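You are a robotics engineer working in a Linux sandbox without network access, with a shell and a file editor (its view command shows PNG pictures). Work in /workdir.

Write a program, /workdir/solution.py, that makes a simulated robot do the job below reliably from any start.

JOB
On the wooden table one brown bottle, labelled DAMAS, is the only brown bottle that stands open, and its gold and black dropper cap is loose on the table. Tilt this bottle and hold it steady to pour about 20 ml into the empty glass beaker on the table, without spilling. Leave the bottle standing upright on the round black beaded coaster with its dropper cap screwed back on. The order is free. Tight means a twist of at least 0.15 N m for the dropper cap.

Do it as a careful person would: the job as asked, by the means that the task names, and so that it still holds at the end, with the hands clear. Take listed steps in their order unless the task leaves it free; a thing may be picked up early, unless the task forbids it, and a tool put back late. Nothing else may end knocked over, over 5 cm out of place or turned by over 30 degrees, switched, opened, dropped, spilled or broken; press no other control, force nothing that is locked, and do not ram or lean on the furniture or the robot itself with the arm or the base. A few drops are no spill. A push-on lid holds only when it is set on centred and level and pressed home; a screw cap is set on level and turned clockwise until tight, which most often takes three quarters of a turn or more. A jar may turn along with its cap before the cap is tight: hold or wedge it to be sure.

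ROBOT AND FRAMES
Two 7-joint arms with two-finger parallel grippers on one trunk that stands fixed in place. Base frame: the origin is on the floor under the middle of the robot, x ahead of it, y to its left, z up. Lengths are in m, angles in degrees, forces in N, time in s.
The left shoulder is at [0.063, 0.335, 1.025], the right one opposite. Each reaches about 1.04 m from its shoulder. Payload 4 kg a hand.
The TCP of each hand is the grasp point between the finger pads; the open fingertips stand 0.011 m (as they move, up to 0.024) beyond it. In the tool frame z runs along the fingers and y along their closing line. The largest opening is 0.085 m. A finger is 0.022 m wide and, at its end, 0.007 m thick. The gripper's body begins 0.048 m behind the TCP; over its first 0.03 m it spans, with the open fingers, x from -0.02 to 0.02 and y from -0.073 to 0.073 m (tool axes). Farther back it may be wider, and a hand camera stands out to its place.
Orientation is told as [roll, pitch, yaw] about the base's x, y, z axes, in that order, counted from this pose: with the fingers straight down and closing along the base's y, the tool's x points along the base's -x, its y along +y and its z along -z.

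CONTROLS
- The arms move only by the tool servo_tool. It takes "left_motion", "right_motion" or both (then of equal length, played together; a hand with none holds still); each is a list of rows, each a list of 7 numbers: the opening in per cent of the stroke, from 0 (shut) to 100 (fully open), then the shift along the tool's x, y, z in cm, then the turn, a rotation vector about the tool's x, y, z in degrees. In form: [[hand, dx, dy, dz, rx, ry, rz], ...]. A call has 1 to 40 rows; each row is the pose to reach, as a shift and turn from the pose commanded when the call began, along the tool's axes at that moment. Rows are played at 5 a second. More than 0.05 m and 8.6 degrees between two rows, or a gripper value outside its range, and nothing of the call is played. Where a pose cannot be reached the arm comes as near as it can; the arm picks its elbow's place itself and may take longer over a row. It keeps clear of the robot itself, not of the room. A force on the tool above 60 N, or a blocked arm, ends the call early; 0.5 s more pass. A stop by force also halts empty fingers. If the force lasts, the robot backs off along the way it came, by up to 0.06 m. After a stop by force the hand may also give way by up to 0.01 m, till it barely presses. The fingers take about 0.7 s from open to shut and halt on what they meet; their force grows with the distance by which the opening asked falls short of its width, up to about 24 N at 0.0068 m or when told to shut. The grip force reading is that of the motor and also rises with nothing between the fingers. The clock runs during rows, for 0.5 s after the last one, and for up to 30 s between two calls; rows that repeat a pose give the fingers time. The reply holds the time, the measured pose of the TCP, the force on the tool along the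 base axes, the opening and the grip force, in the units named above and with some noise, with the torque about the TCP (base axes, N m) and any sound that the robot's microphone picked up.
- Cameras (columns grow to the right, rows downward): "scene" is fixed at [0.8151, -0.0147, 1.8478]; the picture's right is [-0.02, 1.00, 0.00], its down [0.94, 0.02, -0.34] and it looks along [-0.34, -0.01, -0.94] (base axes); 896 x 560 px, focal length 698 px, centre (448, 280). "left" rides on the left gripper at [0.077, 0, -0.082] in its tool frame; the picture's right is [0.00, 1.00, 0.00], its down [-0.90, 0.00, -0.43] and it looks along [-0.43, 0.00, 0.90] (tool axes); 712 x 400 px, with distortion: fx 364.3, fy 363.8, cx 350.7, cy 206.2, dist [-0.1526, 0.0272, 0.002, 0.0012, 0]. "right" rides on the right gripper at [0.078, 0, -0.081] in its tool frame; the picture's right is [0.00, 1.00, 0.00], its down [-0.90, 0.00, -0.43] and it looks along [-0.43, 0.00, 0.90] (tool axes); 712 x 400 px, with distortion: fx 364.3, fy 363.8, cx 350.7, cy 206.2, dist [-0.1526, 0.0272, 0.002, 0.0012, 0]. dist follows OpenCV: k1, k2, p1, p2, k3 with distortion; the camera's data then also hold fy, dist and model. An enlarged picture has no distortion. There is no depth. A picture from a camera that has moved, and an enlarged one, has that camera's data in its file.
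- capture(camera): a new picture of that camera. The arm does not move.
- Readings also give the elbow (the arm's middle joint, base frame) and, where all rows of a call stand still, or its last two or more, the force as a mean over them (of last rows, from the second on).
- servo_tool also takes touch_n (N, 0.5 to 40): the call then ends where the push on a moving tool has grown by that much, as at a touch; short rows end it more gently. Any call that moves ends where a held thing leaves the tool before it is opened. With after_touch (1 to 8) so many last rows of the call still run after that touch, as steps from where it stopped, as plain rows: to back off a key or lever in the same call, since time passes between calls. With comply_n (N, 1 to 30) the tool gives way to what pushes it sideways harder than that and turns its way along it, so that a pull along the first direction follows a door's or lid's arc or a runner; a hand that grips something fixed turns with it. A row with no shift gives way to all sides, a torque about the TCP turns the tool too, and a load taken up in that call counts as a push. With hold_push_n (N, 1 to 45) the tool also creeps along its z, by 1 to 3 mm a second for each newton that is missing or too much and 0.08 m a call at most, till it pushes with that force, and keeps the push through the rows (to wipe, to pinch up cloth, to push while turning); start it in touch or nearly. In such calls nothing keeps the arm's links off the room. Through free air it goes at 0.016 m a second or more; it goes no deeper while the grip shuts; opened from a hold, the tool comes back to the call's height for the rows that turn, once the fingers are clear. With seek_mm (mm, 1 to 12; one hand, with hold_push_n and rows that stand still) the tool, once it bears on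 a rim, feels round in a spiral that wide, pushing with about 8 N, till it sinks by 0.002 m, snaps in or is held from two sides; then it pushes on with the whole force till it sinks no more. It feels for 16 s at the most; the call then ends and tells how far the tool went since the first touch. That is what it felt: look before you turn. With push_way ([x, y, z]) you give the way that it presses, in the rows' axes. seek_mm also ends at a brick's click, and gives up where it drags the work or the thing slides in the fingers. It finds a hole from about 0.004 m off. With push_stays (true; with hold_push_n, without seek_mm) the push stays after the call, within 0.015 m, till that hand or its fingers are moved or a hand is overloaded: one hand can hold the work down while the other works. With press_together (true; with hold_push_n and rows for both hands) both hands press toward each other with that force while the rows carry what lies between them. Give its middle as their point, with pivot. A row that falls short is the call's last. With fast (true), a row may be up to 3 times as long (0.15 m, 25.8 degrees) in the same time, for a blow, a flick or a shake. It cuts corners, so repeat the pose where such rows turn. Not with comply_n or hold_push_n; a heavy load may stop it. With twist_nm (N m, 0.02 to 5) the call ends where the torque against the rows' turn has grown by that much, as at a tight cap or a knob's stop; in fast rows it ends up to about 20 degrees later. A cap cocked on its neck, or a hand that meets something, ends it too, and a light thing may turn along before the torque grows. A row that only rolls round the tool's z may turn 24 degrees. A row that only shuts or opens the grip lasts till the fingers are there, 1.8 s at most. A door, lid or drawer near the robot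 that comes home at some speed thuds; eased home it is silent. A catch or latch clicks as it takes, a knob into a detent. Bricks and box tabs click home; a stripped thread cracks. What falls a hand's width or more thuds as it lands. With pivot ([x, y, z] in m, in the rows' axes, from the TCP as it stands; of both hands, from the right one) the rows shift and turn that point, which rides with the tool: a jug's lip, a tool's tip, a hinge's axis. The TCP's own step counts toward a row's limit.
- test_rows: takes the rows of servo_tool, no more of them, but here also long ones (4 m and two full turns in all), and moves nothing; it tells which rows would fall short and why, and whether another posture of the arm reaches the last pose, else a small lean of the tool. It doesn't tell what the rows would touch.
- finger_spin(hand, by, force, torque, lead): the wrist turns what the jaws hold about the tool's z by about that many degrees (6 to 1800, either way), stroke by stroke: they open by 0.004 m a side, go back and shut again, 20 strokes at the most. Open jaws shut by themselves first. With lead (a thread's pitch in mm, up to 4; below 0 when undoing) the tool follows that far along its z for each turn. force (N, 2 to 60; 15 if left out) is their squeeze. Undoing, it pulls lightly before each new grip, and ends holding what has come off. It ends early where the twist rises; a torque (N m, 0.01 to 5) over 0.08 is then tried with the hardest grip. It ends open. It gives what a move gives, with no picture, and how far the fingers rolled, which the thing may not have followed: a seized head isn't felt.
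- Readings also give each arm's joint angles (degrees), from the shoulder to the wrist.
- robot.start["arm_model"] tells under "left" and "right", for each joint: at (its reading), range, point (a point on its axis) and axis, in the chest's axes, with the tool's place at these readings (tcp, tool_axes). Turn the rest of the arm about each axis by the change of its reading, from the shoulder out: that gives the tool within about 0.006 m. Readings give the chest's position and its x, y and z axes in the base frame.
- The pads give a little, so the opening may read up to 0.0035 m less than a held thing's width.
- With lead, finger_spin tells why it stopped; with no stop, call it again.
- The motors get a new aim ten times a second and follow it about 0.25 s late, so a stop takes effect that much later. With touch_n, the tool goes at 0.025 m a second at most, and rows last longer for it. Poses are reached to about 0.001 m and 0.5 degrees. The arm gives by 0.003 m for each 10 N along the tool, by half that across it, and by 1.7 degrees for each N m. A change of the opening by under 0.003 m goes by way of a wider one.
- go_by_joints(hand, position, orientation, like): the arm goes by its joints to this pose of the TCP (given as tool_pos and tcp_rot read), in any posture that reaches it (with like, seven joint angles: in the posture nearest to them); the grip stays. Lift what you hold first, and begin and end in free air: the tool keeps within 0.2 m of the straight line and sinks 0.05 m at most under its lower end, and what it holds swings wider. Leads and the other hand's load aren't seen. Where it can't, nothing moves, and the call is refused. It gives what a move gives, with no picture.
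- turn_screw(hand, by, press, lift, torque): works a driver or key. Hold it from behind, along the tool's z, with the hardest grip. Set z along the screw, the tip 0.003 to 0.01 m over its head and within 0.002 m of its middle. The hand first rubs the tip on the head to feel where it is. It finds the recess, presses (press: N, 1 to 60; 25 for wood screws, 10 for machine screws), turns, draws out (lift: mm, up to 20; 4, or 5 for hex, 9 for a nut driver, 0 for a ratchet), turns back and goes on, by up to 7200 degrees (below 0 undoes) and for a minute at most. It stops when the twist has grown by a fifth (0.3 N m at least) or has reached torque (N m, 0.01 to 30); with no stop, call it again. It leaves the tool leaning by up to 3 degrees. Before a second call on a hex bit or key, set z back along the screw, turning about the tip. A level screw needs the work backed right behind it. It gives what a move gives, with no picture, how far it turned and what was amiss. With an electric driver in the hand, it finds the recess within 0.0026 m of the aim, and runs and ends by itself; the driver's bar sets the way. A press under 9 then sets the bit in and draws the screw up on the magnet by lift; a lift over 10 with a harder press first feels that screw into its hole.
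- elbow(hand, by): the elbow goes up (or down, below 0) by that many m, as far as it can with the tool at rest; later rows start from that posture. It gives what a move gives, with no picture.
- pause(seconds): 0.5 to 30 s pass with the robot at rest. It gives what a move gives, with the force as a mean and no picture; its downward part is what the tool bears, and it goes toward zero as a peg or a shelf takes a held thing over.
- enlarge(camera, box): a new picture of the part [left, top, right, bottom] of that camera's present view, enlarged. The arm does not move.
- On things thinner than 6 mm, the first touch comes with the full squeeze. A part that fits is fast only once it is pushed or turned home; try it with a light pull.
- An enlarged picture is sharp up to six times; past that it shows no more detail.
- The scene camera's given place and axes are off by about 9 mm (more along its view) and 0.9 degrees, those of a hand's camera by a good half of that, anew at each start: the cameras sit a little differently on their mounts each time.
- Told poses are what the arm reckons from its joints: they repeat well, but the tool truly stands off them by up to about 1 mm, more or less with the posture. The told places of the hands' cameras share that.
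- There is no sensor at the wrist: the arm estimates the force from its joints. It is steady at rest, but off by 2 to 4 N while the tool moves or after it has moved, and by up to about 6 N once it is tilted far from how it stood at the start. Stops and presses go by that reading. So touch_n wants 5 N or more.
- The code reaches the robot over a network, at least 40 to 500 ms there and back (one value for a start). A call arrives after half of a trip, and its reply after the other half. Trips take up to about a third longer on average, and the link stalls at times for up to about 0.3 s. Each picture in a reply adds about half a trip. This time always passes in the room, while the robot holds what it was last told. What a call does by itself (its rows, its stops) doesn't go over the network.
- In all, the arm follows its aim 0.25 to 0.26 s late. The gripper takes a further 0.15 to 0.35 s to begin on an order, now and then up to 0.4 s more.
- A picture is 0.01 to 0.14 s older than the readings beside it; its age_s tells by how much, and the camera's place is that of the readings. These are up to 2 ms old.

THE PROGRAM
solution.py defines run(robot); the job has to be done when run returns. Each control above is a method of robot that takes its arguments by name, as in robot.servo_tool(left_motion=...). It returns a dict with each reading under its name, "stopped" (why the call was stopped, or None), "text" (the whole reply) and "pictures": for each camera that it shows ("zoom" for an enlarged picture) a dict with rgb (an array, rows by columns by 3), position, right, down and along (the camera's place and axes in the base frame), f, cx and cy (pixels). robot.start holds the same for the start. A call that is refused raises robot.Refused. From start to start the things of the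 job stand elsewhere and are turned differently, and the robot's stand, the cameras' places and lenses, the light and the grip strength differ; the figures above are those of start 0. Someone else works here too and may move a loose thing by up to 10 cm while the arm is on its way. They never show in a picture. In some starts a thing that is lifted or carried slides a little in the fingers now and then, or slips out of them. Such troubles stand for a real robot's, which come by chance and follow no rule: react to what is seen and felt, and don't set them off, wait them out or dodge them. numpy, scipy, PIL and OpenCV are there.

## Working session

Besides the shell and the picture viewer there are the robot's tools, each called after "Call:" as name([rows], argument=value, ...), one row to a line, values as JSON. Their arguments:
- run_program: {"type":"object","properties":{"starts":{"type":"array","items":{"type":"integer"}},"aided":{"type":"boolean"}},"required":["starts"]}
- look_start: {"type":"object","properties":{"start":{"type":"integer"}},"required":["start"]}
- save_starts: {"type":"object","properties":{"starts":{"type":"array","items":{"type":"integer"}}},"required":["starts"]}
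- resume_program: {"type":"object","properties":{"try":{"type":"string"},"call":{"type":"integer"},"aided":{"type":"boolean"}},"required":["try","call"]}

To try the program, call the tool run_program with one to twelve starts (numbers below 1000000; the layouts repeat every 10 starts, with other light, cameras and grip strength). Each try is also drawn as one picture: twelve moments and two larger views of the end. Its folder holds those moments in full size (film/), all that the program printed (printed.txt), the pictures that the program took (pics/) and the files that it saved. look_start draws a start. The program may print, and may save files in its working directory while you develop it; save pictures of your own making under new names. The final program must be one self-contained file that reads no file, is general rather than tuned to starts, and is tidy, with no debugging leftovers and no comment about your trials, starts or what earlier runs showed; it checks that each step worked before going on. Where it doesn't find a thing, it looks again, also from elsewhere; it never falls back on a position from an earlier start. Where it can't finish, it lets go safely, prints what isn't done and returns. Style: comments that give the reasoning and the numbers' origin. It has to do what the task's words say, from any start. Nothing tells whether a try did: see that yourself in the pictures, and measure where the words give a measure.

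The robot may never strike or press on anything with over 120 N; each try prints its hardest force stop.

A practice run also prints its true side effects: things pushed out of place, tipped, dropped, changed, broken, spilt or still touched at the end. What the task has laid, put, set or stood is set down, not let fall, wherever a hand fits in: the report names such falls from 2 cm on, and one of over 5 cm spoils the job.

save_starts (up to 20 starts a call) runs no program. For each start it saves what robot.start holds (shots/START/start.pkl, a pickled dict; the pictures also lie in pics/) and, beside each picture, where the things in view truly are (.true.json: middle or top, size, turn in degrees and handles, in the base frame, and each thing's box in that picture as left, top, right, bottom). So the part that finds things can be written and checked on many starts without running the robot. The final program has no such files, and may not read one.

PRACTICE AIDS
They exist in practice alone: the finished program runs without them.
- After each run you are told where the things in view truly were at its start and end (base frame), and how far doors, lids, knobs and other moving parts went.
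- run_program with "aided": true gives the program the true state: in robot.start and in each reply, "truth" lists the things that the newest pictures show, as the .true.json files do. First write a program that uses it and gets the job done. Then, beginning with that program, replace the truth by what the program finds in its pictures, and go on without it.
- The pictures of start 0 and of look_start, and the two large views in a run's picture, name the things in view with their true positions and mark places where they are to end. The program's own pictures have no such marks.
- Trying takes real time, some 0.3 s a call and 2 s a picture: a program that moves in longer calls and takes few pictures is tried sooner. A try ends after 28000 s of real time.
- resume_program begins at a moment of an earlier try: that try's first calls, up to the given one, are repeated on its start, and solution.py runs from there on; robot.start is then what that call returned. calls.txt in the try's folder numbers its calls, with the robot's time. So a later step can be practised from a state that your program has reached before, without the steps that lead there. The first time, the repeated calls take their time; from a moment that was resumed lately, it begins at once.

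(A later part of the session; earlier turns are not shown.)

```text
  [161 340s] check_load right capped bottle True err [-2.9 -1.2 -0.9] sup [[0.71, 0.4, 0.53, 0.52, 0.16], [0.71, 0.39, 0.53, 0.52, 0.16], [0.17, 0.14, 0.28, 0.55, 0.45]] at [0.64   0.2488 0.9796] lean 0.0/0 cpu 0.65
  [163 345s] sight left coaster True err [-1.6  0.6 -1.5] sup [[0.45], [0.45], [0.45]] at [ 0.6764 -0.0874  0.939 ]  cpu 0.07
  [165 347s] check_load right capped bottle True err [-2.3 -0.2 -0.3] sup [[0.73, 0.37, 0.41, 0.52, 0.02], [0.73, 0.37, 0.42, 0.52, 0.02], [0.75, 0.4, 0.42, 0.54, 0.02]] at [ 0.6763 -0.0873  0.9732] lean 0.3/0 cpu 0.81
   stop 167 stopped in row 17 (right hand): the force on the tool change 
  [171 359s] sight right capped bottle True err [-2.   0.6  0.6] sup [[0.7, 0.41, 0.79, 0.57, 0.29], [0.69, 0.41, 0.79, 0.57, 0.3], [0.69, 0.41, 0.79, 0.57, 0.3]] at [ 0.677  -0.0864  0.9471]  cpu 0.19
  [173 362s] sight left coaster True err [-2.6 -0.3 -1.5] sup [[0.48], [0.48], [0.49]] at [ 0.6754 -0.0883  0.939 ]  cpu 0.06
Done: the bottle stands capped on the coaster.
== end after call 173, t=362, wall=1261, began 19:48:06

start 28: the program ran to its end; ended at 337 s after 186 calls; force stops 0; side effects: none; picture: runs/014_start28/film.png
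truly, at the start (base frame, m): dropper bottle middle [0.82, 0.05, 1.003], turned -90.0 degrees; glass beaker middle [0.716, -0.202, 0.977], turned -65.0 degrees; beaded black coaster middle [0.66, -0.061, 0.951], turned 70.0 degrees
truly, at the end (base frame, m): dropper bottle middle [0.66, -0.058, 1.01], turned -79.0 degrees; glass beaker middle [0.716, -0.202, 0.977], turned -65.0 degrees; beaded black coaster middle [0.66, -0.061, 0.951], turned 70.0 degrees; dropper cap middle [0.66, -0.058, 1.031], turned 40.0 degrees; short plastic pipette middle [0.883, -0.244, 0.945], turned 16.0 degrees; long glass funnel middle [0.965, -0.151, 1.043], turned -90.0 degrees; short plastic pipette middle [0.926, -0.247, 0.945], turned 6.0 degrees; small glass funnel middle [0.975, -0.089, 0.985], turned -90.0 degrees
-1.1 -0. ] [-3.  2. 53.]
  [135 218s] tube_offset [ 0.1  0.2 -0. ] [-3.  2. 53.]
  [137 220s] tube_offset [ 1.3 -0.9 -0. ] [-4.  2. 53.]
  [138 220s] tube_offset [-0.1 -0.2  0. ] [-4.  2. 53.]
  [140 222s] tube_offset [ 1.4 -0.9 -0. ] [-4.  2. 53.]
  [141 222s] tube_offset [-0.3 -0.4  0. ] [-4.  2. 53.]
  [143 223s] tube_offset [ 1.4 -0.9 -0. ] [-4.  3. 54.]
  [144 223s] tube_offset [-0.2 -0.3  0. ] [-4.  3. 54.]
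   stop 146 stopped in row 12 (left hand): the force on the tool changed 
  [149 234s] check_load left cap True err [ 1.4 -1.5 -0.6] sup [[0.21, 0.24, 0.83, 0.75], [0.21, 0.21, 0.83, 0.75], [0.24, 0.25, 0.84, 0.73]] at [0.5658 0.3031 1.1882] lean 0.9/0 cpu 0.33
  [151 234s] sight left bottle True err [-1.2  0.6  0.1] sup [[0.46, 0.78, 0.63], [0.46, 0.76, 0.63], [0.46, 0.78, 0.63]] at [0.6368 0.2536 0.9406]  cpu 0.11
  [155 241s] tube_offset [-1.9  1.2  0. ] [-3.  2. 53.]
  [156 241s] tube_offset [ 0.3  0.4 -0. ] [-3.  2. 53.]
  [158 243s] tube_offset [ 0.1 -0.1 -0. ] [-1.  0. 53.]
  [159 243s] tube_offset [-0.1 -0.1  0. ] [-1.  0. 53.]
   stop 160 stopped in row 18 (left hand): the force on the tool changed 
== screw_cap after call 162, t=250, wall=894
   stop 165 the twist at the wrist rose to the torque asked for 375.0
  [168 303s] collar_height 120.7 [-1.  0. 21.]
== shelve_bottle after call 168, t=303, wall=1006
  [172 314s] note {'coaster': array([-1. ,  3. ,  0.2]), 'beaker': array([-2. ,  2. ,  0.2])}
  [174 317s] check_load right capped bottle True err [-1.1 -1.6  0.2] sup [[0.67, 0.38, 0.61, 0.5, 0.11], [0.67, 0.37, 0.61, 0.55, 0.11], [0.19, 0.2, 0.33, 0.65, 0.27]] at [0.6375 0.2509 0.9807] lean 0.7/1 cpu 0.79
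  [176 322s] sight left coaster True err [-1.1  1.7  0.2] sup [[0.4], [0.4], [0.4]] at [ 0.6589 -0.0593  0.9407]  cpu 0.06
  [178 323s] check_load right capped bottle True err [-0.4 -1.2  0.3] sup [[0.73, 0.38, 0.4, 0.58, 0.07], [0.73, 0.38, 0.4, 0.58, 0.07], [0.73, 0.42, 0.4, 0.54, 0.07]] at [ 0.6588 -0.0603  0.9758] lean 0.2/0 cpu 0.82
   stop 180 stopped in row 19 (right hand): the force on the tool change 
  [184 334s] sight right capped bottle True err [-1.2 -0.8  1.2] sup [[0.7, 0.43, 0.74, 0.61, 0.25], [0.71, 0.43, 0.74, 0.61, 0.25], [0.71, 0.43, 0.74, 0.61, 0.25]] at [ 0.6588 -0.0588  0.9477]  cpu 0.21
  [186 336s] sight left coaster True err [-2.   1.2  0.2] sup [[0.5], [0.5], [0.5]] at [ 0.658  -0.0598  0.9407]  cpu 0.06
Done: the bottle stands capped on the coaster.
== end after call 186, t=336, wall=1081, began 19:48:00

start 29: the program ran to its end; ended at 330 s after 157 calls; force stops 0; side effects: none; picture: runs/014_start29/film.png
truly, at the start (base frame, m): dropper bottle middle [0.688, 0.051, 1.003], turned -159.0 degrees; glass beaker middle [0.86, -0.1, 0.977], turned -90.0 degrees; beaded black coaster middle [0.673, -0.1, 0.951], turned 6.0 degrees; dropper cap middle [0.727, 0.11, 0.955], turned -90.0 degrees
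truly, at the end (base frame, m): dropper bottle middle [0.672, -0.102, 1.01], turned 163.0 degrees; glass beaker middle [0.86, -0.1, 0.977], turned -90.0 degrees; beaded black coaster middle [0.673, -0.1, 0.951], turned 6.0 degrees; dropper cap middle [0.672, -0.102, 1.031], turned 32.0 degrees; short plastic pipette middle [0.883, -0.244, 0.945], turned 16.0 degrees; short plastic pipette middle [0.926, -0.247, 0.945], turned 6.0 degrees; long glass funnel middle [0.965, -0.151, 1.043], turned -90.0 degrees; small glass funnel middle [0.975, -0.089, 0.985], turned -90.0 degrees
9547]  cpu 0.65
  [114 213s] sight right bottle True err [-0.9  1.7  0.5] sup [[0.88, 0.6, 0.63], [0.88, 0.6, 0.64], [0.88, 0.6, 0.63]] at [0.6491 0.2507 0.94  ]  cpu 0.10
  [116 215s] sight right bottle True err [-0.8  1.6  0.5] sup [[0.81, 0.44, 0.54], [0.81, 0.44, 0.54], [0.82, 0.44, 0.54]] at [0.6492 0.2506 0.94  ]  cpu 0.14
  [119 221s] check_load right bottle True err [-0.2  1.3  0.5] sup [[0.72, 0.54, 0.52], [0.72, 0.54, 0.53], [0.73, 0.52, 0.53]] at [0.6498 0.2503 0.94  ] lean 0.0/0 cpu 0.50
  [120 221s] check_load left cap True err [ 1.8 -1.1 -0.1] sup [[0.53, 0.34, 0.9, 0.74], [0.53, 0.34, 0.9, 0.74], [0.63, 0.32, 0.82, 0.75]] at [0.5764 0.3015 1.1877] lean 1.1/0 cpu 0.41
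  [122 221s] sight left bottle True err [ 0.6 -0.6  0.5] sup [[0.55, 0.8, 0.49], [0.56, 0.8, 0.49], [0.56, 0.8, 0.49]] at [0.6506 0.2484 0.94  ]  cpu 0.14
  [126 230s] tube_offset [-1.3  1.   0. ] [-1.  1. 52.]
  [127 230s] tube_offset [ 0.1  0.1 -0. ] [-1.  1. 52.]
  [129 233s] tube_offset [-0.2  0.2  0. ] [ 0.  0. 53.]
  [130 233s] tube_offset [-0.2 -0.2  0. ] [ 0.  0. 53.]
   stop 131 stopped in row 17 (left hand): the force on the tool changed 
== screw_cap after call 133, t=240, wall=886
   stop 136 the twist at the wrist rose to the torque asked for 375.0
  [139 293s] collar_height 120.1 [ 0.  0. 21.]
== shelve_bottle after call 139, t=293, wall=998
  [143 306s] note {'coaster': array([ 0. ,  3. , -0.3]), 'beaker': 'missing'}
  [145 309s] check_load right capped bottle True err [-0.5  1.8  0.3] sup [[0.53, 0.56, 0.51, 0.42, 0.25], [0.53, 0.56, 0.51, 0.42, 0.25], [0.52, 0.53, 0.5, 0.45, 0.25]] at [0.6495 0.2498 0.9798] lean 0.0/0 cpu 0.64
  [147 314s] sight left coaster True err [-0.1  0.6 -0.3] sup [[0.44], [0.42], [0.44]] at [ 0.6729 -0.0994  0.9402]  cpu 0.06
  [149 316s] check_load right capped bottle True err [ 0.7  2.3 -0.6] sup [[0.54, 0.48, 0.39, 0.32, 0.06], [0.54, 0.48, 0.39, 0.32, 0.06], [0.58, 0.45, 0.5, 0.45, 0.05]] at [ 0.6732 -0.0989  0.9749] lean 0.5/0 cpu 0.58
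   stop 151 stopped in row 18 (right hand): the force on the tool change 
  [155 328s] sight right capped bottle True err [-0.   1.8  0.4] sup [[0.44, 0.33, 0.41, 0.25, 0.35], [0.44, 0.33, 0.41, 0.25, 0.35], [0.44, 0.33, 0.41, 0.25, 0.34]] at [ 0.672  -0.1002  0.9469]  cpu 0.19
  [157 330s] sight left coaster True err [-0.7  0.4 -0.3] sup [[0.4], [0.41], [0.4]] at [ 0.6723 -0.0996  0.9402]  cpu 0.06
Done: the bottle stands capped on the coaster.
== end after call 157, t=330, wall=1084, began 19:46:45

start 31: the program ran to its end; ended at 406 s after 200 calls; force stops 0; side effects: none; picture: runs/014_start31/film.png
truly, at the start (base frame, m): dropper bottle middle [0.667, 0.172, 1.003], turned -86.0 degrees; glass beaker middle [0.81, -0.1, 0.977], turned -90.0 degrees; beaded black coaster middle [0.602, -0.055, 0.951], turned 91.0 degrees; dropper cap middle [0.677, 0.11, 0.955], turned -90.0 degrees
truly, at the end (base frame, m): dropper bottle middle [0.601, -0.053, 1.01], turned -61.0 degrees; glass beaker middle [0.81, -0.1, 0.977], turned -90.0 degrees; beaded black coaster middle [0.602, -0.055, 0.951], turned 91.0 degrees; dropper cap middle [0.601, -0.053, 1.031], turned 46.0 degrees; short plastic pipette middle [0.833, -0.244, 0.945], turned 16.0 degrees; long glass funnel middle [0.915, -0.151, 1.043], turned -90.0 degrees; short plastic pipette middle [0.876, -0.247, 0.945], turned 6.0 degrees; small glass funnel middle [0.925, -0.089, 0.985], turned -90.0 degrees
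[[0.8, 0.77, 0.31, 0.7], [0.8, 0.77, 0.31, 0.7], [0.13, 0.0, 0.26, 0.02]] at [0.6396 0.1103 0.9547]  cpu 0.75
  [160 290s] sight right bottle True err [-0.8 -1.5  0.3] sup [[0.8, 0.68, 0.62], [0.8, 0.68, 0.62], [0.8, 0.68, 0.62]] at [0.6002 0.2505 0.9398]  cpu 0.12
  [162 292s] sight right bottle True err [-0.3 -1.3  0.3] sup [[0.81, 0.7, 0.63], [0.81, 0.7, 0.63], [0.81, 0.7, 0.63]] at [0.6007 0.2507 0.9398]  cpu 0.16
  [165 296s] check_load right bottle True err [ 0.6 -0.9 -0.7] sup [[0.71, 0.63, 0.44], [0.7, 0.63, 0.45], [0.71, 0.64, 0.48]] at [0.6016 0.2501 0.9398] lean 0.0/0 cpu 0.53
  [166 296s] check_load left cap True err [ 0.9 -0.7 -0.2] sup [[0.61, 0.27, 0.66, 0.69], [0.61, 0.24, 0.66, 0.69], [0.66, 0.35, 0.65, 0.68]] at [0.5276 0.3015 1.1876] lean 0.5/0 cpu 0.39
  [168 296s] sight left bottle True err [ 1.7 -0.1 -0.7] sup [[0.4, 0.81, 0.51], [0.4, 0.81, 0.51], [0.4, 0.81, 0.51]] at [0.6027 0.2509 0.9398]  cpu 0.15
  [172 306s] tube_offset [ 0.1 -0.1 -0. ] [ 1.  1. 52.]
  [173 306s] tube_offset [ 0.3  0.4 -0. ] [ 1.  1. 52.]
   stop 174 stopped in row 17 (left hand): the force on the tool changed 
== screw_cap after call 176, t=313, wall=1164
   stop 179 the twist at the wrist rose to the torque asked for 346.0
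  [182 374s] collar_height 120.3 [ 0.  0. 21.]
== shelve_bottle after call 182, t=374, wall=1284
  [186 382s] note {'coaster': array([ 6. ,  3. , -0.3]), 'beaker': array([-2. ,  2. , -0.3])}
  [188 385s] check_load right capped bottle True err [ 0.6 -1.1 -0.4] sup [[0.69, 0.31, 0.48, 0.54, 0.09], [0.69, 0.31, 0.46, 0.54, 0.08], [0.2, 0.16, 0.3, 0.52, 0.46]] at [0.6016 0.2499 0.9801] lean 0.0/0 cpu 0.77
  [190 390s] sight left coaster True err [-0.9  1.9 -0.3] sup [[0.34], [0.34], [0.34]] at [ 0.6011 -0.0531  0.9402]  cpu 0.06
  [192 392s] check_load right capped bottle True err [ 0.2 -1.  -0.2] sup [[0.71, 0.29, 0.32, 0.56, 0.07], [0.71, 0.29, 0.32, 0.54, 0.07], [0.73, 0.31, 0.32, 0.59, 0.08]] at [ 0.6016 -0.0529  0.9743] lean 0.4/1 cpu 0.66
   stop 194 stopped in row 17 (right hand): the force on the tool change 
  [198 403s] sight right capped bottle True err [-0.6 -1.   0.5] sup [[0.72, 0.62, 0.77, 0.57, 0.28], [0.72, 0.62, 0.77, 0.57, 0.28], [0.72, 0.62, 0.77, 0.57, 0.28]] at [ 0.6004 -0.054   0.947 ]  cpu 0.20
  [200 406s] sight left coaster True err [-1.   1.6 -0.3] sup [[0.42], [0.42], [0.42]] at [ 0.601  -0.0534  0.9402]  cpu 0.06
Done: the bottle stands capped on the coaster.
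== end after call 200, t=406, wall=1351, began 19:46:46

start 32: the program ran to its end; ended at 366 s after 172 calls; force stops 0; side effects: none; picture: runs/014_start32/film.png
truly, at the start (base frame, m): dropper bottle middle [0.77, 0.1, 1.003], turned -90.0 degrees; glass beaker middle [0.81, -0.05, 0.977], turned -90.0 degrees; beaded black coaster middle [0.602, -0.007, 0.951], turned 6.0 degrees; dropper cap middle [0.677, 0.16, 0.955], turned -90.0 degrees
truly, at the end (base frame, m): dropper bottle middle [0.602, -0.007, 1.01], turned -74.0 degrees; glass beaker middle [0.81, -0.05, 0.977], turned -90.0 degrees; beaded black coaster middle [0.602, -0.007, 0.951], turned 6.0 degrees; dropper cap middle [0.602, -0.007, 1.031], turned 43.0 degrees; short plastic pipette middle [0.833, -0.194, 0.945], turned 16.0 degrees; long glass funnel middle [0.915, -0.101, 1.043], turned -90.0 degrees; short plastic pipette middle [0.876, -0.197, 0.945], turned 6.0 degrees; small glass funnel middle [0.925, -0.039, 0.985], turned -90.0 degrees
.68
  [129 245s] sight right bottle True err [0.1 0.1 1.5] sup [[0.93, 0.72, 0.63], [0.93, 0.72, 0.63], [0.93, 0.72, 0.63]] at [0.6001 0.2801 0.941 ]  cpu 0.10
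  [131 248s] sight right bottle True err [-0.5  0.4  1.5] sup [[0.83, 0.7, 0.63], [0.83, 0.7, 0.63], [0.83, 0.69, 0.63]] at [0.5995 0.2804 0.941 ]  cpu 0.12
  [134 253s] check_load right bottle True err [-0.2  0.2  1.5] sup [[0.65, 0.67, 0.52], [0.65, 0.67, 0.52], [0.62, 0.66, 0.43]] at [0.5998 0.2802 0.941 ] lean 0.0/0 cpu 0.42
  [135 253s] check_load left cap True err [ 0.7 -0.8  0.3] sup [[0.65, 0.33, 0.69, 0.65], [0.65, 0.33, 0.69, 0.64], [0.7, 0.28, 0.67, 0.66]] at [0.5273 0.3317 1.1891] lean 1.0/0 cpu 0.33
  [137 253s] sight left bottle True err [-0.5  0.3  1.5] sup [[0.54, 0.75, 0.48], [0.54, 0.75, 0.48], [0.54, 0.75, 0.48]] at [0.5995 0.2803 0.941 ]  cpu 0.11
  [141 263s] tube_offset [-1.4  1.   0. ] [-2.  2. 54.]
  [142 263s] tube_offset [ 0.2  0.3 -0. ] [-2.  2. 54.]
  [144 266s] tube_offset [ 0.2 -0.1 -0. ] [ 0.  0. 54.]
  [145 266s] tube_offset [-0. -0.  0.] [ 0.  0. 54.]
   stop 146 stopped in row 17 (left hand): the force on the tool changed 
== screw_cap after call 148, t=274, wall=1009
   stop 151 the twist at the wrist rose to the torque asked for 360.0
  [154 328s] collar_height 120.8 [ 0.  0. 21.]
== shelve_bottle after call 154, t=328, wall=1130
  [158 340s] note {'coaster': array([0. , 3. , 0.3]), 'beaker': array([-3. ,  1. ,  0.3])}
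  [160 344s] check_load right capped bottle True err [-0.6  0.3  1.3] sup [[0.67, 0.41, 0.41, 0.53, 0.18], [0.67, 0.41, 0.41, 0.53, 0.18], [0.72, 0.45, 0.49, 0.54, 0.15]] at [0.5994 0.2803 0.9808] lean 0.0/0 cpu 0.70
  [162 348s] sight left coaster True err [0.1 0.5 0.3] sup [[0.38], [0.38], [0.38]] at [ 0.6021 -0.0065  0.9408]  cpu 0.06
  [164 350s] check_load right capped bottle True err [0.  0.6 1. ] sup [[0.69, 0.44, 0.43, 0.53, 0.04], [0.69, 0.44, 0.43, 0.53, 0.04], [0.73, 0.43, 0.49, 0.56, 0.08]] at [ 0.6018 -0.0065  0.9755] lean 0.2/0 cpu 0.66
   stop 166 stopped in row 17 (right hand): the force on the tool change 
  [170 362s] sight right capped bottle True err [-0.1  0.4  1.2] sup [[0.64, 0.49, 0.43, 0.21, 0.34], [0.64, 0.49, 0.43, 0.21, 0.34], [0.64, 0.49, 0.43, 0.21, 0.34]] at [ 0.6019 -0.0066  0.9477]  cpu 0.18
  [172 365s] sight left coaster True err [-0.8  0.6  0.3] sup [[0.41], [0.41], [0.41]] at [ 0.6012 -0.0064  0.9408]  cpu 0.06
Done: the bottle stands capped on the coaster.
== end after call 172, t=365, wall=1209, began 19:46:46

start 33: the program ran to its end; ended at 356 s after 157 calls; force stops 0; side effects: none; picture: runs/014_start33/film.png
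truly, at the start (base frame, m): dropper bottle middle [0.77, 0.05, 1.003], turned -90.0 degrees; glass beaker middle [0.81, -0.1, 0.977], turned -90.0 degrees; beaded black coaster middle [0.633, -0.05, 0.951], turned 84.0 degrees; dropper cap middle [0.677, 0.11, 0.955], turned -90.0 degrees
truly, at the end (base frame, m): dropper bottle middle [0.633, -0.048, 1.01], turned -72.0 degrees; glass beaker middle [0.81, -0.1, 0.977], turned -90.0 degrees; beaded black coaster middle [0.633, -0.05, 0.951], turned 84.0 degrees; dropper cap middle [0.633, -0.048, 1.031], turned 19.0 degrees; short plastic pipette middle [0.833, -0.244, 0.945], turned 16.0 degrees; long glass funnel middle [0.915, -0.151, 1.043], turned -90.0 degrees; short plastic pipette middle [0.876, -0.247, 0.945], turned 6.0 degrees; small glass funnel middle [0.925, -0.089, 0.985], turned -90.0 degrees; small glass funnel middle [0.856, 0.166, 0.985], turned -90.0 degrees
0.77, 0.82, 0.28, 0.71], [0.77, 0.82, 0.28, 0.71], [0.31, 0.02, 0.06, 0.06]] at [0.6396 0.1096 0.9547]  cpu 0.71
  [117 232s] sight right bottle True err [-0.4 -1.1  1.1] sup [[0.77, 0.7, 0.61], [0.77, 0.7, 0.61], [0.77, 0.7, 0.61]] at [0.5996 0.2509 0.9406]  cpu 0.11
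  [119 234s] sight right bottle True err [ 0.2 -0.7  1.1] sup [[0.79, 0.7, 0.63], [0.79, 0.7, 0.63], [0.78, 0.7, 0.63]] at [0.6002 0.2513 0.9406]  cpu 0.14
  [122 240s] check_load right bottle True err [ 0.1 -0.7  1.1] sup [[0.7, 0.67, 0.47], [0.7, 0.67, 0.47], [0.69, 0.67, 0.48]] at [0.6001 0.2513 0.9406] lean 0.0/0 cpu 0.47
  [123 240s] check_load left cap True err [ 1.7 -1.   0.8] sup [[0.33, 0.2, 0.51, 0.53], [0.33, 0.2, 0.51, 0.53], [0.56, 0.33, 0.43, 0.56]] at [0.5259 0.3017 1.1896] lean 1.7/0 cpu 0.33
  [125 240s] sight left bottle True err [ 1.9 -1.4  1.1] sup [[0.54, 0.79, 0.46], [0.54, 0.79, 0.46], [0.54, 0.79, 0.46]] at [0.6019 0.2506 0.9406]  cpu 0.11
  [129 251s] tube_offset [-0.4  0.3  0. ] [ 0.  1. 53.]
  [130 251s] tube_offset [ 0.3  0.4 -0. ] [ 0.  1. 53.]
   stop 131 stopped in row 17 (left hand): the force on the tool changed 
== screw_cap after call 133, t=260, wall=938
   stop 136 the twist at the wrist rose to the torque asked for 386.0
  [139 315s] collar_height 120.7 [ 0.  0. 21.]
== shelve_bottle after call 139, t=315, wall=1062
  [143 329s] note {'coaster': array([ 0. ,  3. , -0.3]), 'beaker': array([-3. ,  1. , -0.3])}
  [145 333s] check_load right capped bottle True err [-0.1 -0.8  0.9] sup [[0.71, 0.47, 0.6, 0.55, 0.1], [0.71, 0.47, 0.6, 0.55, 0.1], [0.21, 0.13, 0.31, 0.56, 0.44]] at [0.5999 0.2512 0.9804] lean 0.0/0 cpu 0.67
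  [147 338s] sight left coaster True err [-0.7  1.2 -0.3] sup [[0.36], [0.41], [0.39]] at [ 0.6323 -0.0488  0.9402]  cpu 0.07
  [149 340s] check_load right capped bottle True err [-0.7 -1.1  0.7] sup [[0.72, 0.36, 0.42, 0.55, 0.03], [0.72, 0.36, 0.42, 0.55, 0.03], [0.73, 0.34, 0.43, 0.58, 0.04]] at [ 0.6324 -0.049   0.9752] lean 0.1/0 cpu 0.67
   stop 151 stopped in row 17 (right hand): the force on the tool change 
  [155 353s] sight right capped bottle True err [-0.3 -0.3  1. ] sup [[0.68, 0.45, 0.76, 0.34, 0.35], [0.68, 0.45, 0.76, 0.34, 0.35], [0.68, 0.45, 0.76, 0.34, 0.35]] at [ 0.6327 -0.0483  0.9475]  cpu 0.20
  [157 356s] sight left coaster True err [-2.5  0.4 -0.3] sup [[0.43], [0.43], [0.43]] at [ 0.6305 -0.0496  0.9402]  cpu 0.05
Done: the bottle stands capped on the coaster.
== end after call 157, t=356, wall=1154, began 19:46:46
```

```bash
cd /workdir; ls; ls dev dev/src; wc -l dev/src/*; ls runs | tail -30
```

```text
dev
pics
runs
shots
solution.py
start0
dev:
base.py
build.py
e1.py
e2.py
e3.py
e4.py
e5.py
e6.py
kin.py
mock.py
model.py
mont.py
shapefit.py
spy.py
src
src_v1
src_v2
sub.py
util.py
vis.py

dev/src:
00_head.py
10_geom.py
20_shapes.py
30_view.py
40_overhead.py
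50_hand.py
60_bench.py
70_gauge.py
80_job.py
90_run.py
    7 dev/src/00_head.py
   76 dev/src/10_geom.py
   61 dev/src/20_shapes.py
  162 dev/src/30_view.py
   95 dev/src/40_overhead.py
  189 dev/src/50_hand.py
  171 dev/src/60_bench.py
  121 dev/src/70_gauge.py
  442 dev/src/80_job.py
   14 dev/src/90_run.py
 1338 total
009_start0
010_start0
011_start1
011_start5
012_start10
012_start11
012_start12
012_start13
012_start14
012_start15
013_start10
013_start14
013_start15
013_start16
013_start17
013_start18
013_start19
013_start23
014_start20
014_start21
014_start22
014_start24
014_start25
014_start26
014_start27
014_start28
014_start29
014_start31
014_start32
014_start33
```

```bash
cd /workdir; cat dev/src/00_head.py dev/src/10_geom.py dev/src/20_shapes.py dev/src/30_view.py
```

```text
"""Pours 20 ml from the open dropper bottle into the beaker, caps it and stands it on the coaster.

The scene camera gives rough places. The hands' cameras then match the outlines of the things from
close by, read the level in the beaker and watch for things that slide in the fingers or get moved.
Lengths are in m and angles in degrees unless a comment says otherwise.
"""

import cv2
import numpy as np
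from scipy.spatial.transform import Rotation

X, Y, Z = np.eye(3)


# ---------------------------------------------------------------- geometry

def turn(axis, degrees):
    """Matrix of a turn about a unit axis."""
    return Rotation.from_rotvec(np.radians(degrees) * np.asarray(axis, float)).as_matrix()


def bearing(heading):
    """Level unit vector, heading degrees to the left of straight ahead."""
    return turn(Z, heading) @ X


def heading_of(vector):
    return np.degrees(np.arctan2(vector[1], vector[0]))


def attitude(heading, pitch, roll=0.0):
    """Tool axes with the fingers along heading and pitch degrees below level.

    Roll 0 has the hand's camera on top and roll +-180 underneath.
    """
    level = np.column_stack([Z, -Y, X])
    return turn(Z, heading) @ turn(Y, pitch) @ level @ turn(Z, roll)


def angle_between(a, b):
    return np.degrees(np.arccos(np.clip(a @ b / np.linalg.norm(a) / np.linalg.norm(b), -1, 1)))


def apart(a, b):
    """Distance as seen from above."""
    return float(np.hypot(a[0] - b[0], a[1] - b[1]))


class Pose:
    """A place and three axes (the columns of a matrix); a @ b chains two of them."""

    def __init__(self, at=(0, 0, 0), axes=None):
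        self.at = np.array(at, float)
        self.axes = np.eye(3) if axes is None else axes

    def __matmul__(self, other):
        return Pose(self.carry(other.at), self.axes @ other.axes)

    def __add__(self, shift):
        return Pose(self.at + shift, self.axes)

    def carry(self, points):
        return np.asarray(points, float) @ self.axes.T + self.at

    def inverse(self):
        return Pose(-self.at @ self.axes, self.axes.T)

    def backed(self, distance):
        """Drawn back along its own z."""
        return self + -distance * self.axes[:, 2]

    def turned(self, rotation, pivot):
        return Pose(pivot + rotation @ (self.at - pivot), rotation @ self.axes)

    def toward(self, other, part):
        swing = Rotation.from_matrix(other.axes @ self.axes.T).as_rotvec()
        return Pose(self.at + part * (other.at - self.at),
                    Rotation.from_rotvec(part * swing).as_matrix() @ self.axes)

    def degrees_to(self, other):
        return np.degrees(Rotation.from_matrix(other.axes @ self.axes.T).magnitude())


# ---------------------------------------------------------------- shapes

# A shape is a list of convex parts, each a cloud of points and a tint. The tint weighs the
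# colour change from inside the part to outside it; with all zeros any change counts.
DARK = np.ones(3) / 3
ANY = np.zeros(3)
MILKY = -Z


def lathe(*profile):
    """Points on a body that is round about z, from (height, radius) pairs in mm."""
    angle = np.radians(np.arange(0, 360, 7.5))
    ring = np.column_stack([np.cos(angle), np.sin(angle), 0 * angle])
    return np.vstack([radius * ring + height * Z for height, radius in profile]) / 1000


def pad_shape():
    """Both open fingers in the tool frame: the dark rubber and the pale edge of its backing."""
    angle = np.radians(np.arange(0, 91, 15))
    corner = np.column_stack([6 + 5 * np.cos(angle), 6 + 5 * np.sin(angle)])
    rim = np.vstack([[11, -26.3], corner])
    shape = []
    for side in (1, -1):
        for edge, faces, tint in ((np.vstack([rim, rim * [-1, 1]]), (42.55, 44.0), DARK),
                                  (rim[:5], (44.0, 49.05), ANY)):
            shape.append((np.array([[x, side * y, z] for x, z in edge for y in faces]) / 1000, tint))
    return shape


PADS = pad_shape()

# Sizes of the four things, measured in close-ups (m).
BOTTLE_RADIUS, BOTTLE_HEIGHT, NECK_RADIUS, SHOULDER_HEIGHT = 0.024, 0.127, 0.0093, 0.103
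BEAKER_RADIUS, BEAKER_HEIGHT = 0.027, 0.073
COASTER_RADIUS, COASTER_HEIGHT, COASTER_FLOOR = 0.0625, 0.021, 0.010
COLLAR_RADIUS, TUBE_LENGTH = 0.0145, 0.101

# Standing things have their origin in the middle of the foot. The cap has it in the middle of
# the gold collar, with z toward the bulb.
NECK = (lathe((108.5, 9.25), (127, 9.25)), DARK)
SHOULDER = (lathe((99.7, 23.8), (102.7, 23.1), (104.7, 21), (106.7, 16), (108.5, 9.25)), DARK)
LABEL = (lathe((6.3, 23.8), (99.7, 23.8)), ANY)
BULB = (lathe((12.5, 5.4), (23.3, 5.8), (25.4, 5.3), (27.2, 4.1), (28.4, 2.2), (28.8, 0.1)), DARK)
FLANGE = (lathe((9, 8.25), (12, 8.25)), DARK)
COLLAR = (lathe((-10.1, 14.55), (9.1, 14.55), (10.1, 13.5)), ANY)
TUBE = (lathe((-16, 3.3), (-87.5, 3.3), (-100.6, 1.1)), MILKY)

# Heights of the collar's middle over the bottle's foot: resting on the thread, and screwed home.
SEATED, TIGHT = 0.1245, 0.1203
SHAPES = {
    "bottle": [NECK, SHOULDER, LABEL],
    "cap": [BULB, FLANGE, COLLAR, TUBE],
    "capped bottle": [SHOULDER, LABEL, *((cloud + TIGHT * Z, tint) for cloud, tint in (BULB, FLANGE, COLLAR))],
    "coaster": [(lathe((0, 53), (3, 58), (10, 60.5), (17, 58), (20, 53)), DARK)],
}
# As an obstacle each thing is an upright post (radius, height), the lying cap a row of them.
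POSTS = {"bottle": (BOTTLE_RADIUS, BOTTLE_HEIGHT), "capped bottle": (BOTTLE_RADIUS, TIGHT + 0.03),
         "beaker": (BEAKER_RADIUS, BEAKER_HEIGHT), "coaster": (COASTER_RADIUS, COASTER_HEIGHT),
         "cap": (COLLAR_RADIUS, 2 * COLLAR_RADIUS)}


# ---------------------------------------------------------------- pictures

class View:
    """A picture with its camera, whose pose is the told one unless a better one is given."""

    def __init__(self, picture, camera=None):
        self.rgb = picture["rgb"].astype(np.float32)
        self.size = np.array(self.rgb.shape[1::-1])
        axes = np.column_stack([picture[name] for name in ("right", "down", "along")])
        self.camera = camera or Pose(picture["position"], axes)
        self.focal = np.array([picture["f"], picture.get("fy") or picture["f"]])
        self.centre = np.array([picture["cx"], picture["cy"]])
        self.dist = picture.get("dist")

    def rays(self, points):
        """Points as directions (x / z, y / z) in the camera's axes."""
        local = (np.asarray(points) - self.camera.at) @ self.camera.axes
        return local[..., :2] / np.maximum(local[..., 2:], 0.01)

    def pixels(self, points):
        ray = self.rays(points)
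        if self.dist is not None:
            k1, k2, p1, p2, k3 = self.dist
            # The lens formula folds back far outside the picture, hence the clip.
            x, y = np.moveaxis(np.clip(ray, -1.6, 1.6), -1, 0)
            rr = x * x + y * y
            gain = 1 + rr * (k1 + rr * (k2 + rr * k3))
            ray = np.stack([x * gain + 2 * p1 * x * y + p2 * (rr + 2 * x * x),
                            y * gain + 2 * p2 * x * y + p1 * (rr + 2 * y * y)], -1)
        return self.centre + self.focal * ray

    def scale(self, point):
        """Pixels per metre at a point."""
        return self.focal[0] / max((point - self.camera.at) @ self.camera.axes[:, 2], 0.01)

    def shows(self, pixels, margin=3):
        return np.all((pixels > margin) & (pixels < self.size - margin), axis=-1)

    def sample(self, pixels, blur=0.0):
        """Colours at a two-dimensional array of pixel places."""
        image = cv2.GaussianBlur(self.rgb, (0, 0), blur) if blur else self.rgb
        return cv2.remap(image, (pixels - 0.5).astype(np.float32), None, cv2.INTER_LINEAR,
                         borderMode=cv2.BORDER_REPLICATE)


class Outline:
    """Points along the edge of each convex part of a shape, as one view sees it at a pose."""

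    def __init__(self, view, shape, pose, spacing=3.0):
        points, normals, tints, parts = [], [], [], []
        for number, (cloud, tint) in enumerate(shape):
            hull = cv2.convexHull(view.rays(pose.carry(cloud)).astype(np.float32),
                                  returnPoints=False)[:, 0]
            loop = cloud[np.append(hull, hull[0])]
            way = np.linalg.norm(np.diff(view.rays(pose.carry(loop)), axis=0), axis=1)
            way = np.append(0, np.cumsum(way)) * view.focal[0]
            stops = np.linspace(0, way[-1], int(np.clip(way[-1] / spacing, 24, 120)) * 4 + 1)
            dense = np.column_stack([np.interp(stops, way, column) for column in loop.T])
            seen = view.pixels(pose.carry(dense))
            along = seen[3::4] - seen[1::4]
            along /= np.linalg.norm(along, axis=1, keepdims=True) + 1e-9
            points.append(dense[2::4])
            normals.append(np.column_stack([along[:, 1], -along[:, 0]]))
            tints.append(np.tile(tint, (len(along), 1)))
            parts.append(np.full(len(along), number))
        self.points, self.normals = np.vstack(points), np.vstack(normals)
        self.tints, self.parts = np.vstack(tints), np.concatenate(parts)

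    def steps(self, outside, inside):
        """Contrast across the edge, relative to the brightness there, in each part's own sense."""
        change = (outside - inside) / ((outside + inside).mean(-1, keepdims=True) + 30)
        signed = (change * self.tints[:, None]).sum(-1)
        either = np.abs(change).mean(-1)
        return np.where(self.tints.any(axis=1)[:, None], signed, either)


def grid(reach, pitch, *axes):
    """All shifts up to reach along these axes, pitch apart."""
    ticks = np.arange(-round(reach / pitch), round(reach / pitch) + 1) * pitch
    return np.stack(np.meshgrid(*[ticks] * len(axes)), -1).reshape(-1, len(axes)) @ np.array(axes)


def middle_in_view(view, shape, pose):
    """The point to turn a shape about, so that a turn doesn't also shift what is seen of it."""
    points = pose.carry(Outline(view, shape, pose, spacing=12.0).points)
    return np.average(points, axis=0, weights=view.shows(view.pixels(points)) + 1e-6)


def search(view, shape, pose, shifts, gap):
    """The shift of pose at which the outline has the most contrast; gap (pixels) is the leeway."""
    edge = Outline(view, shape, pose, spacing=6.0)
    pixels = view.pixels(pose.carry(edge.points)[:, None] + shifts)
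    across = gap * edge.normals[:, None]
    steps = edge.steps(view.sample(pixels + across, gap / 2), view.sample(pixels - across, gap / 2))
    # The tanh keeps a few harsh edges from outvoting a whole faint outline.
    score = (np.tanh(steps / 0.2) * view.shows(pixels)).mean(axis=0)
    return pose + shifts[score.argmax()], score.max()


def refine(view, shape, pose, shifts=(), turns=(), reaches=(6, 4, 2.5, 2), faint=0.08):
    """Draws the outline onto the nearest edges by shifting and turning the pose along given axes.

    Returns the pose and, for each part, the share of its outline in view that lies on an edge.
    A step of less than faint hardly counts as an edge.
    """
    pivot = middle_in_view(view, shape, pose)

    def moved(amounts):
        spin = np.array(amounts[len(shifts):]) @ np.reshape(turns, (-1, 3))
        return (pose.turned(Rotation.from_rotvec(spin).as_matrix(), pivot)
                + np.array(amounts[:len(shifts)]) @ np.reshape(shifts, (-1, 3)))

    for reach in reaches:
        edge = Outline(view, shape, pose)
        pixels = view.pixels(pose.carry(edge.points))
        ticks = np.arange(-reach - 1.5, reach + 1.6, 0.5)
        line = view.sample(pixels[:, None] + ticks[:, None] * edge.normals[:, None], 0.7)
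        change = line[:, 4:] - line[:, :-4]
        level = line.mean(axis=1, keepdims=True)
        steps = edge.steps(level + change / 2, level - change / 2)
        row, peak = np.arange(len(steps)), steps[:, 1:-1].argmax(axis=1) + 1
        before, top, after = steps[row, peak - 1], steps[row, peak], steps[row, peak + 1]
        summit = (top >= before) & (top >= after) & view.shows(pixels)
        offset = ticks[2:-2][peak] + summit * 0.25 * (after - before) / np.maximum(
            2 * top - before - after, 1e-6)
        weight = summit * np.clip(top / faint, 0, 1) ** 2
        slopes = np.column_stack([
            ((view.pixels(moved(nudge).carry(edge.points)) - pixels) * edge.normals).sum(1) / 1e-4
            for nudge in 1e-4 * np.eye(len(shifts) + len(turns))])
        # One pixel's worth of damping per 10 mm or 0.1 rad holds what the picture can't tell.
        damping = np.diag([1e4] * len(shifts) + [1e2] * len(turns))
        miss = offset
        for width in reach * np.array([2, 1, 0.5, 0.35, 0.25, 0.25]):
            trust = weight / (1 + (miss / width) ** 2) ** 2
            amounts = np.linalg.solve(slopes.T * trust @ slopes + damping, slopes.T * trust @ offset)
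            miss = offset - slopes @ amounts
        pose = moved(amounts)
    # The shapes are true to about 0.4 mm, which in a close view is more than a pixel.
    hits = weight * (np.abs(miss) < max(1, 0.0004 * view.scale(pose.at)))
    shown = view.shows(pixels)
    return pose, np.bincount(edge.parts, hits) / np.maximum(np.bincount(edge.parts, shown), 12)


def fit(view, shape, guess, reach, shifts, hinge=Z, swing=0, loose=False):
    """Looks for a shape up to reach from guess along two axes and swing degrees about a hinge.

    The search goes from coarse to fine and ends with refine; loose frees the third shift there.
    """
    pivot = middle_in_view(view, shape, guess)
    scale, notch = view.scale(pivot), 4
    while True:
        pitch = max(reach / 12, 2 / scale)
        angles = np.arange(-(swing // notch), swing // notch + 1) * notch
        guess, _ = max((search(view, shape, guess.turned(turn(hinge, angle), pivot),
                               grid(reach, pitch, *shifts), max(2, 0.8 * pitch * scale))
                        for angle in angles), key=lambda found: found[1])
        if pitch * scale < 4:
            return refine(view, shape, guess, (X, Y, Z) if loose else shifts, [hinge] if swing else [])
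        pivot = middle_in_view(view, shape, guess)
        reach, swing, notch = 2 * pitch, min(swing, notch), notch / 2
```

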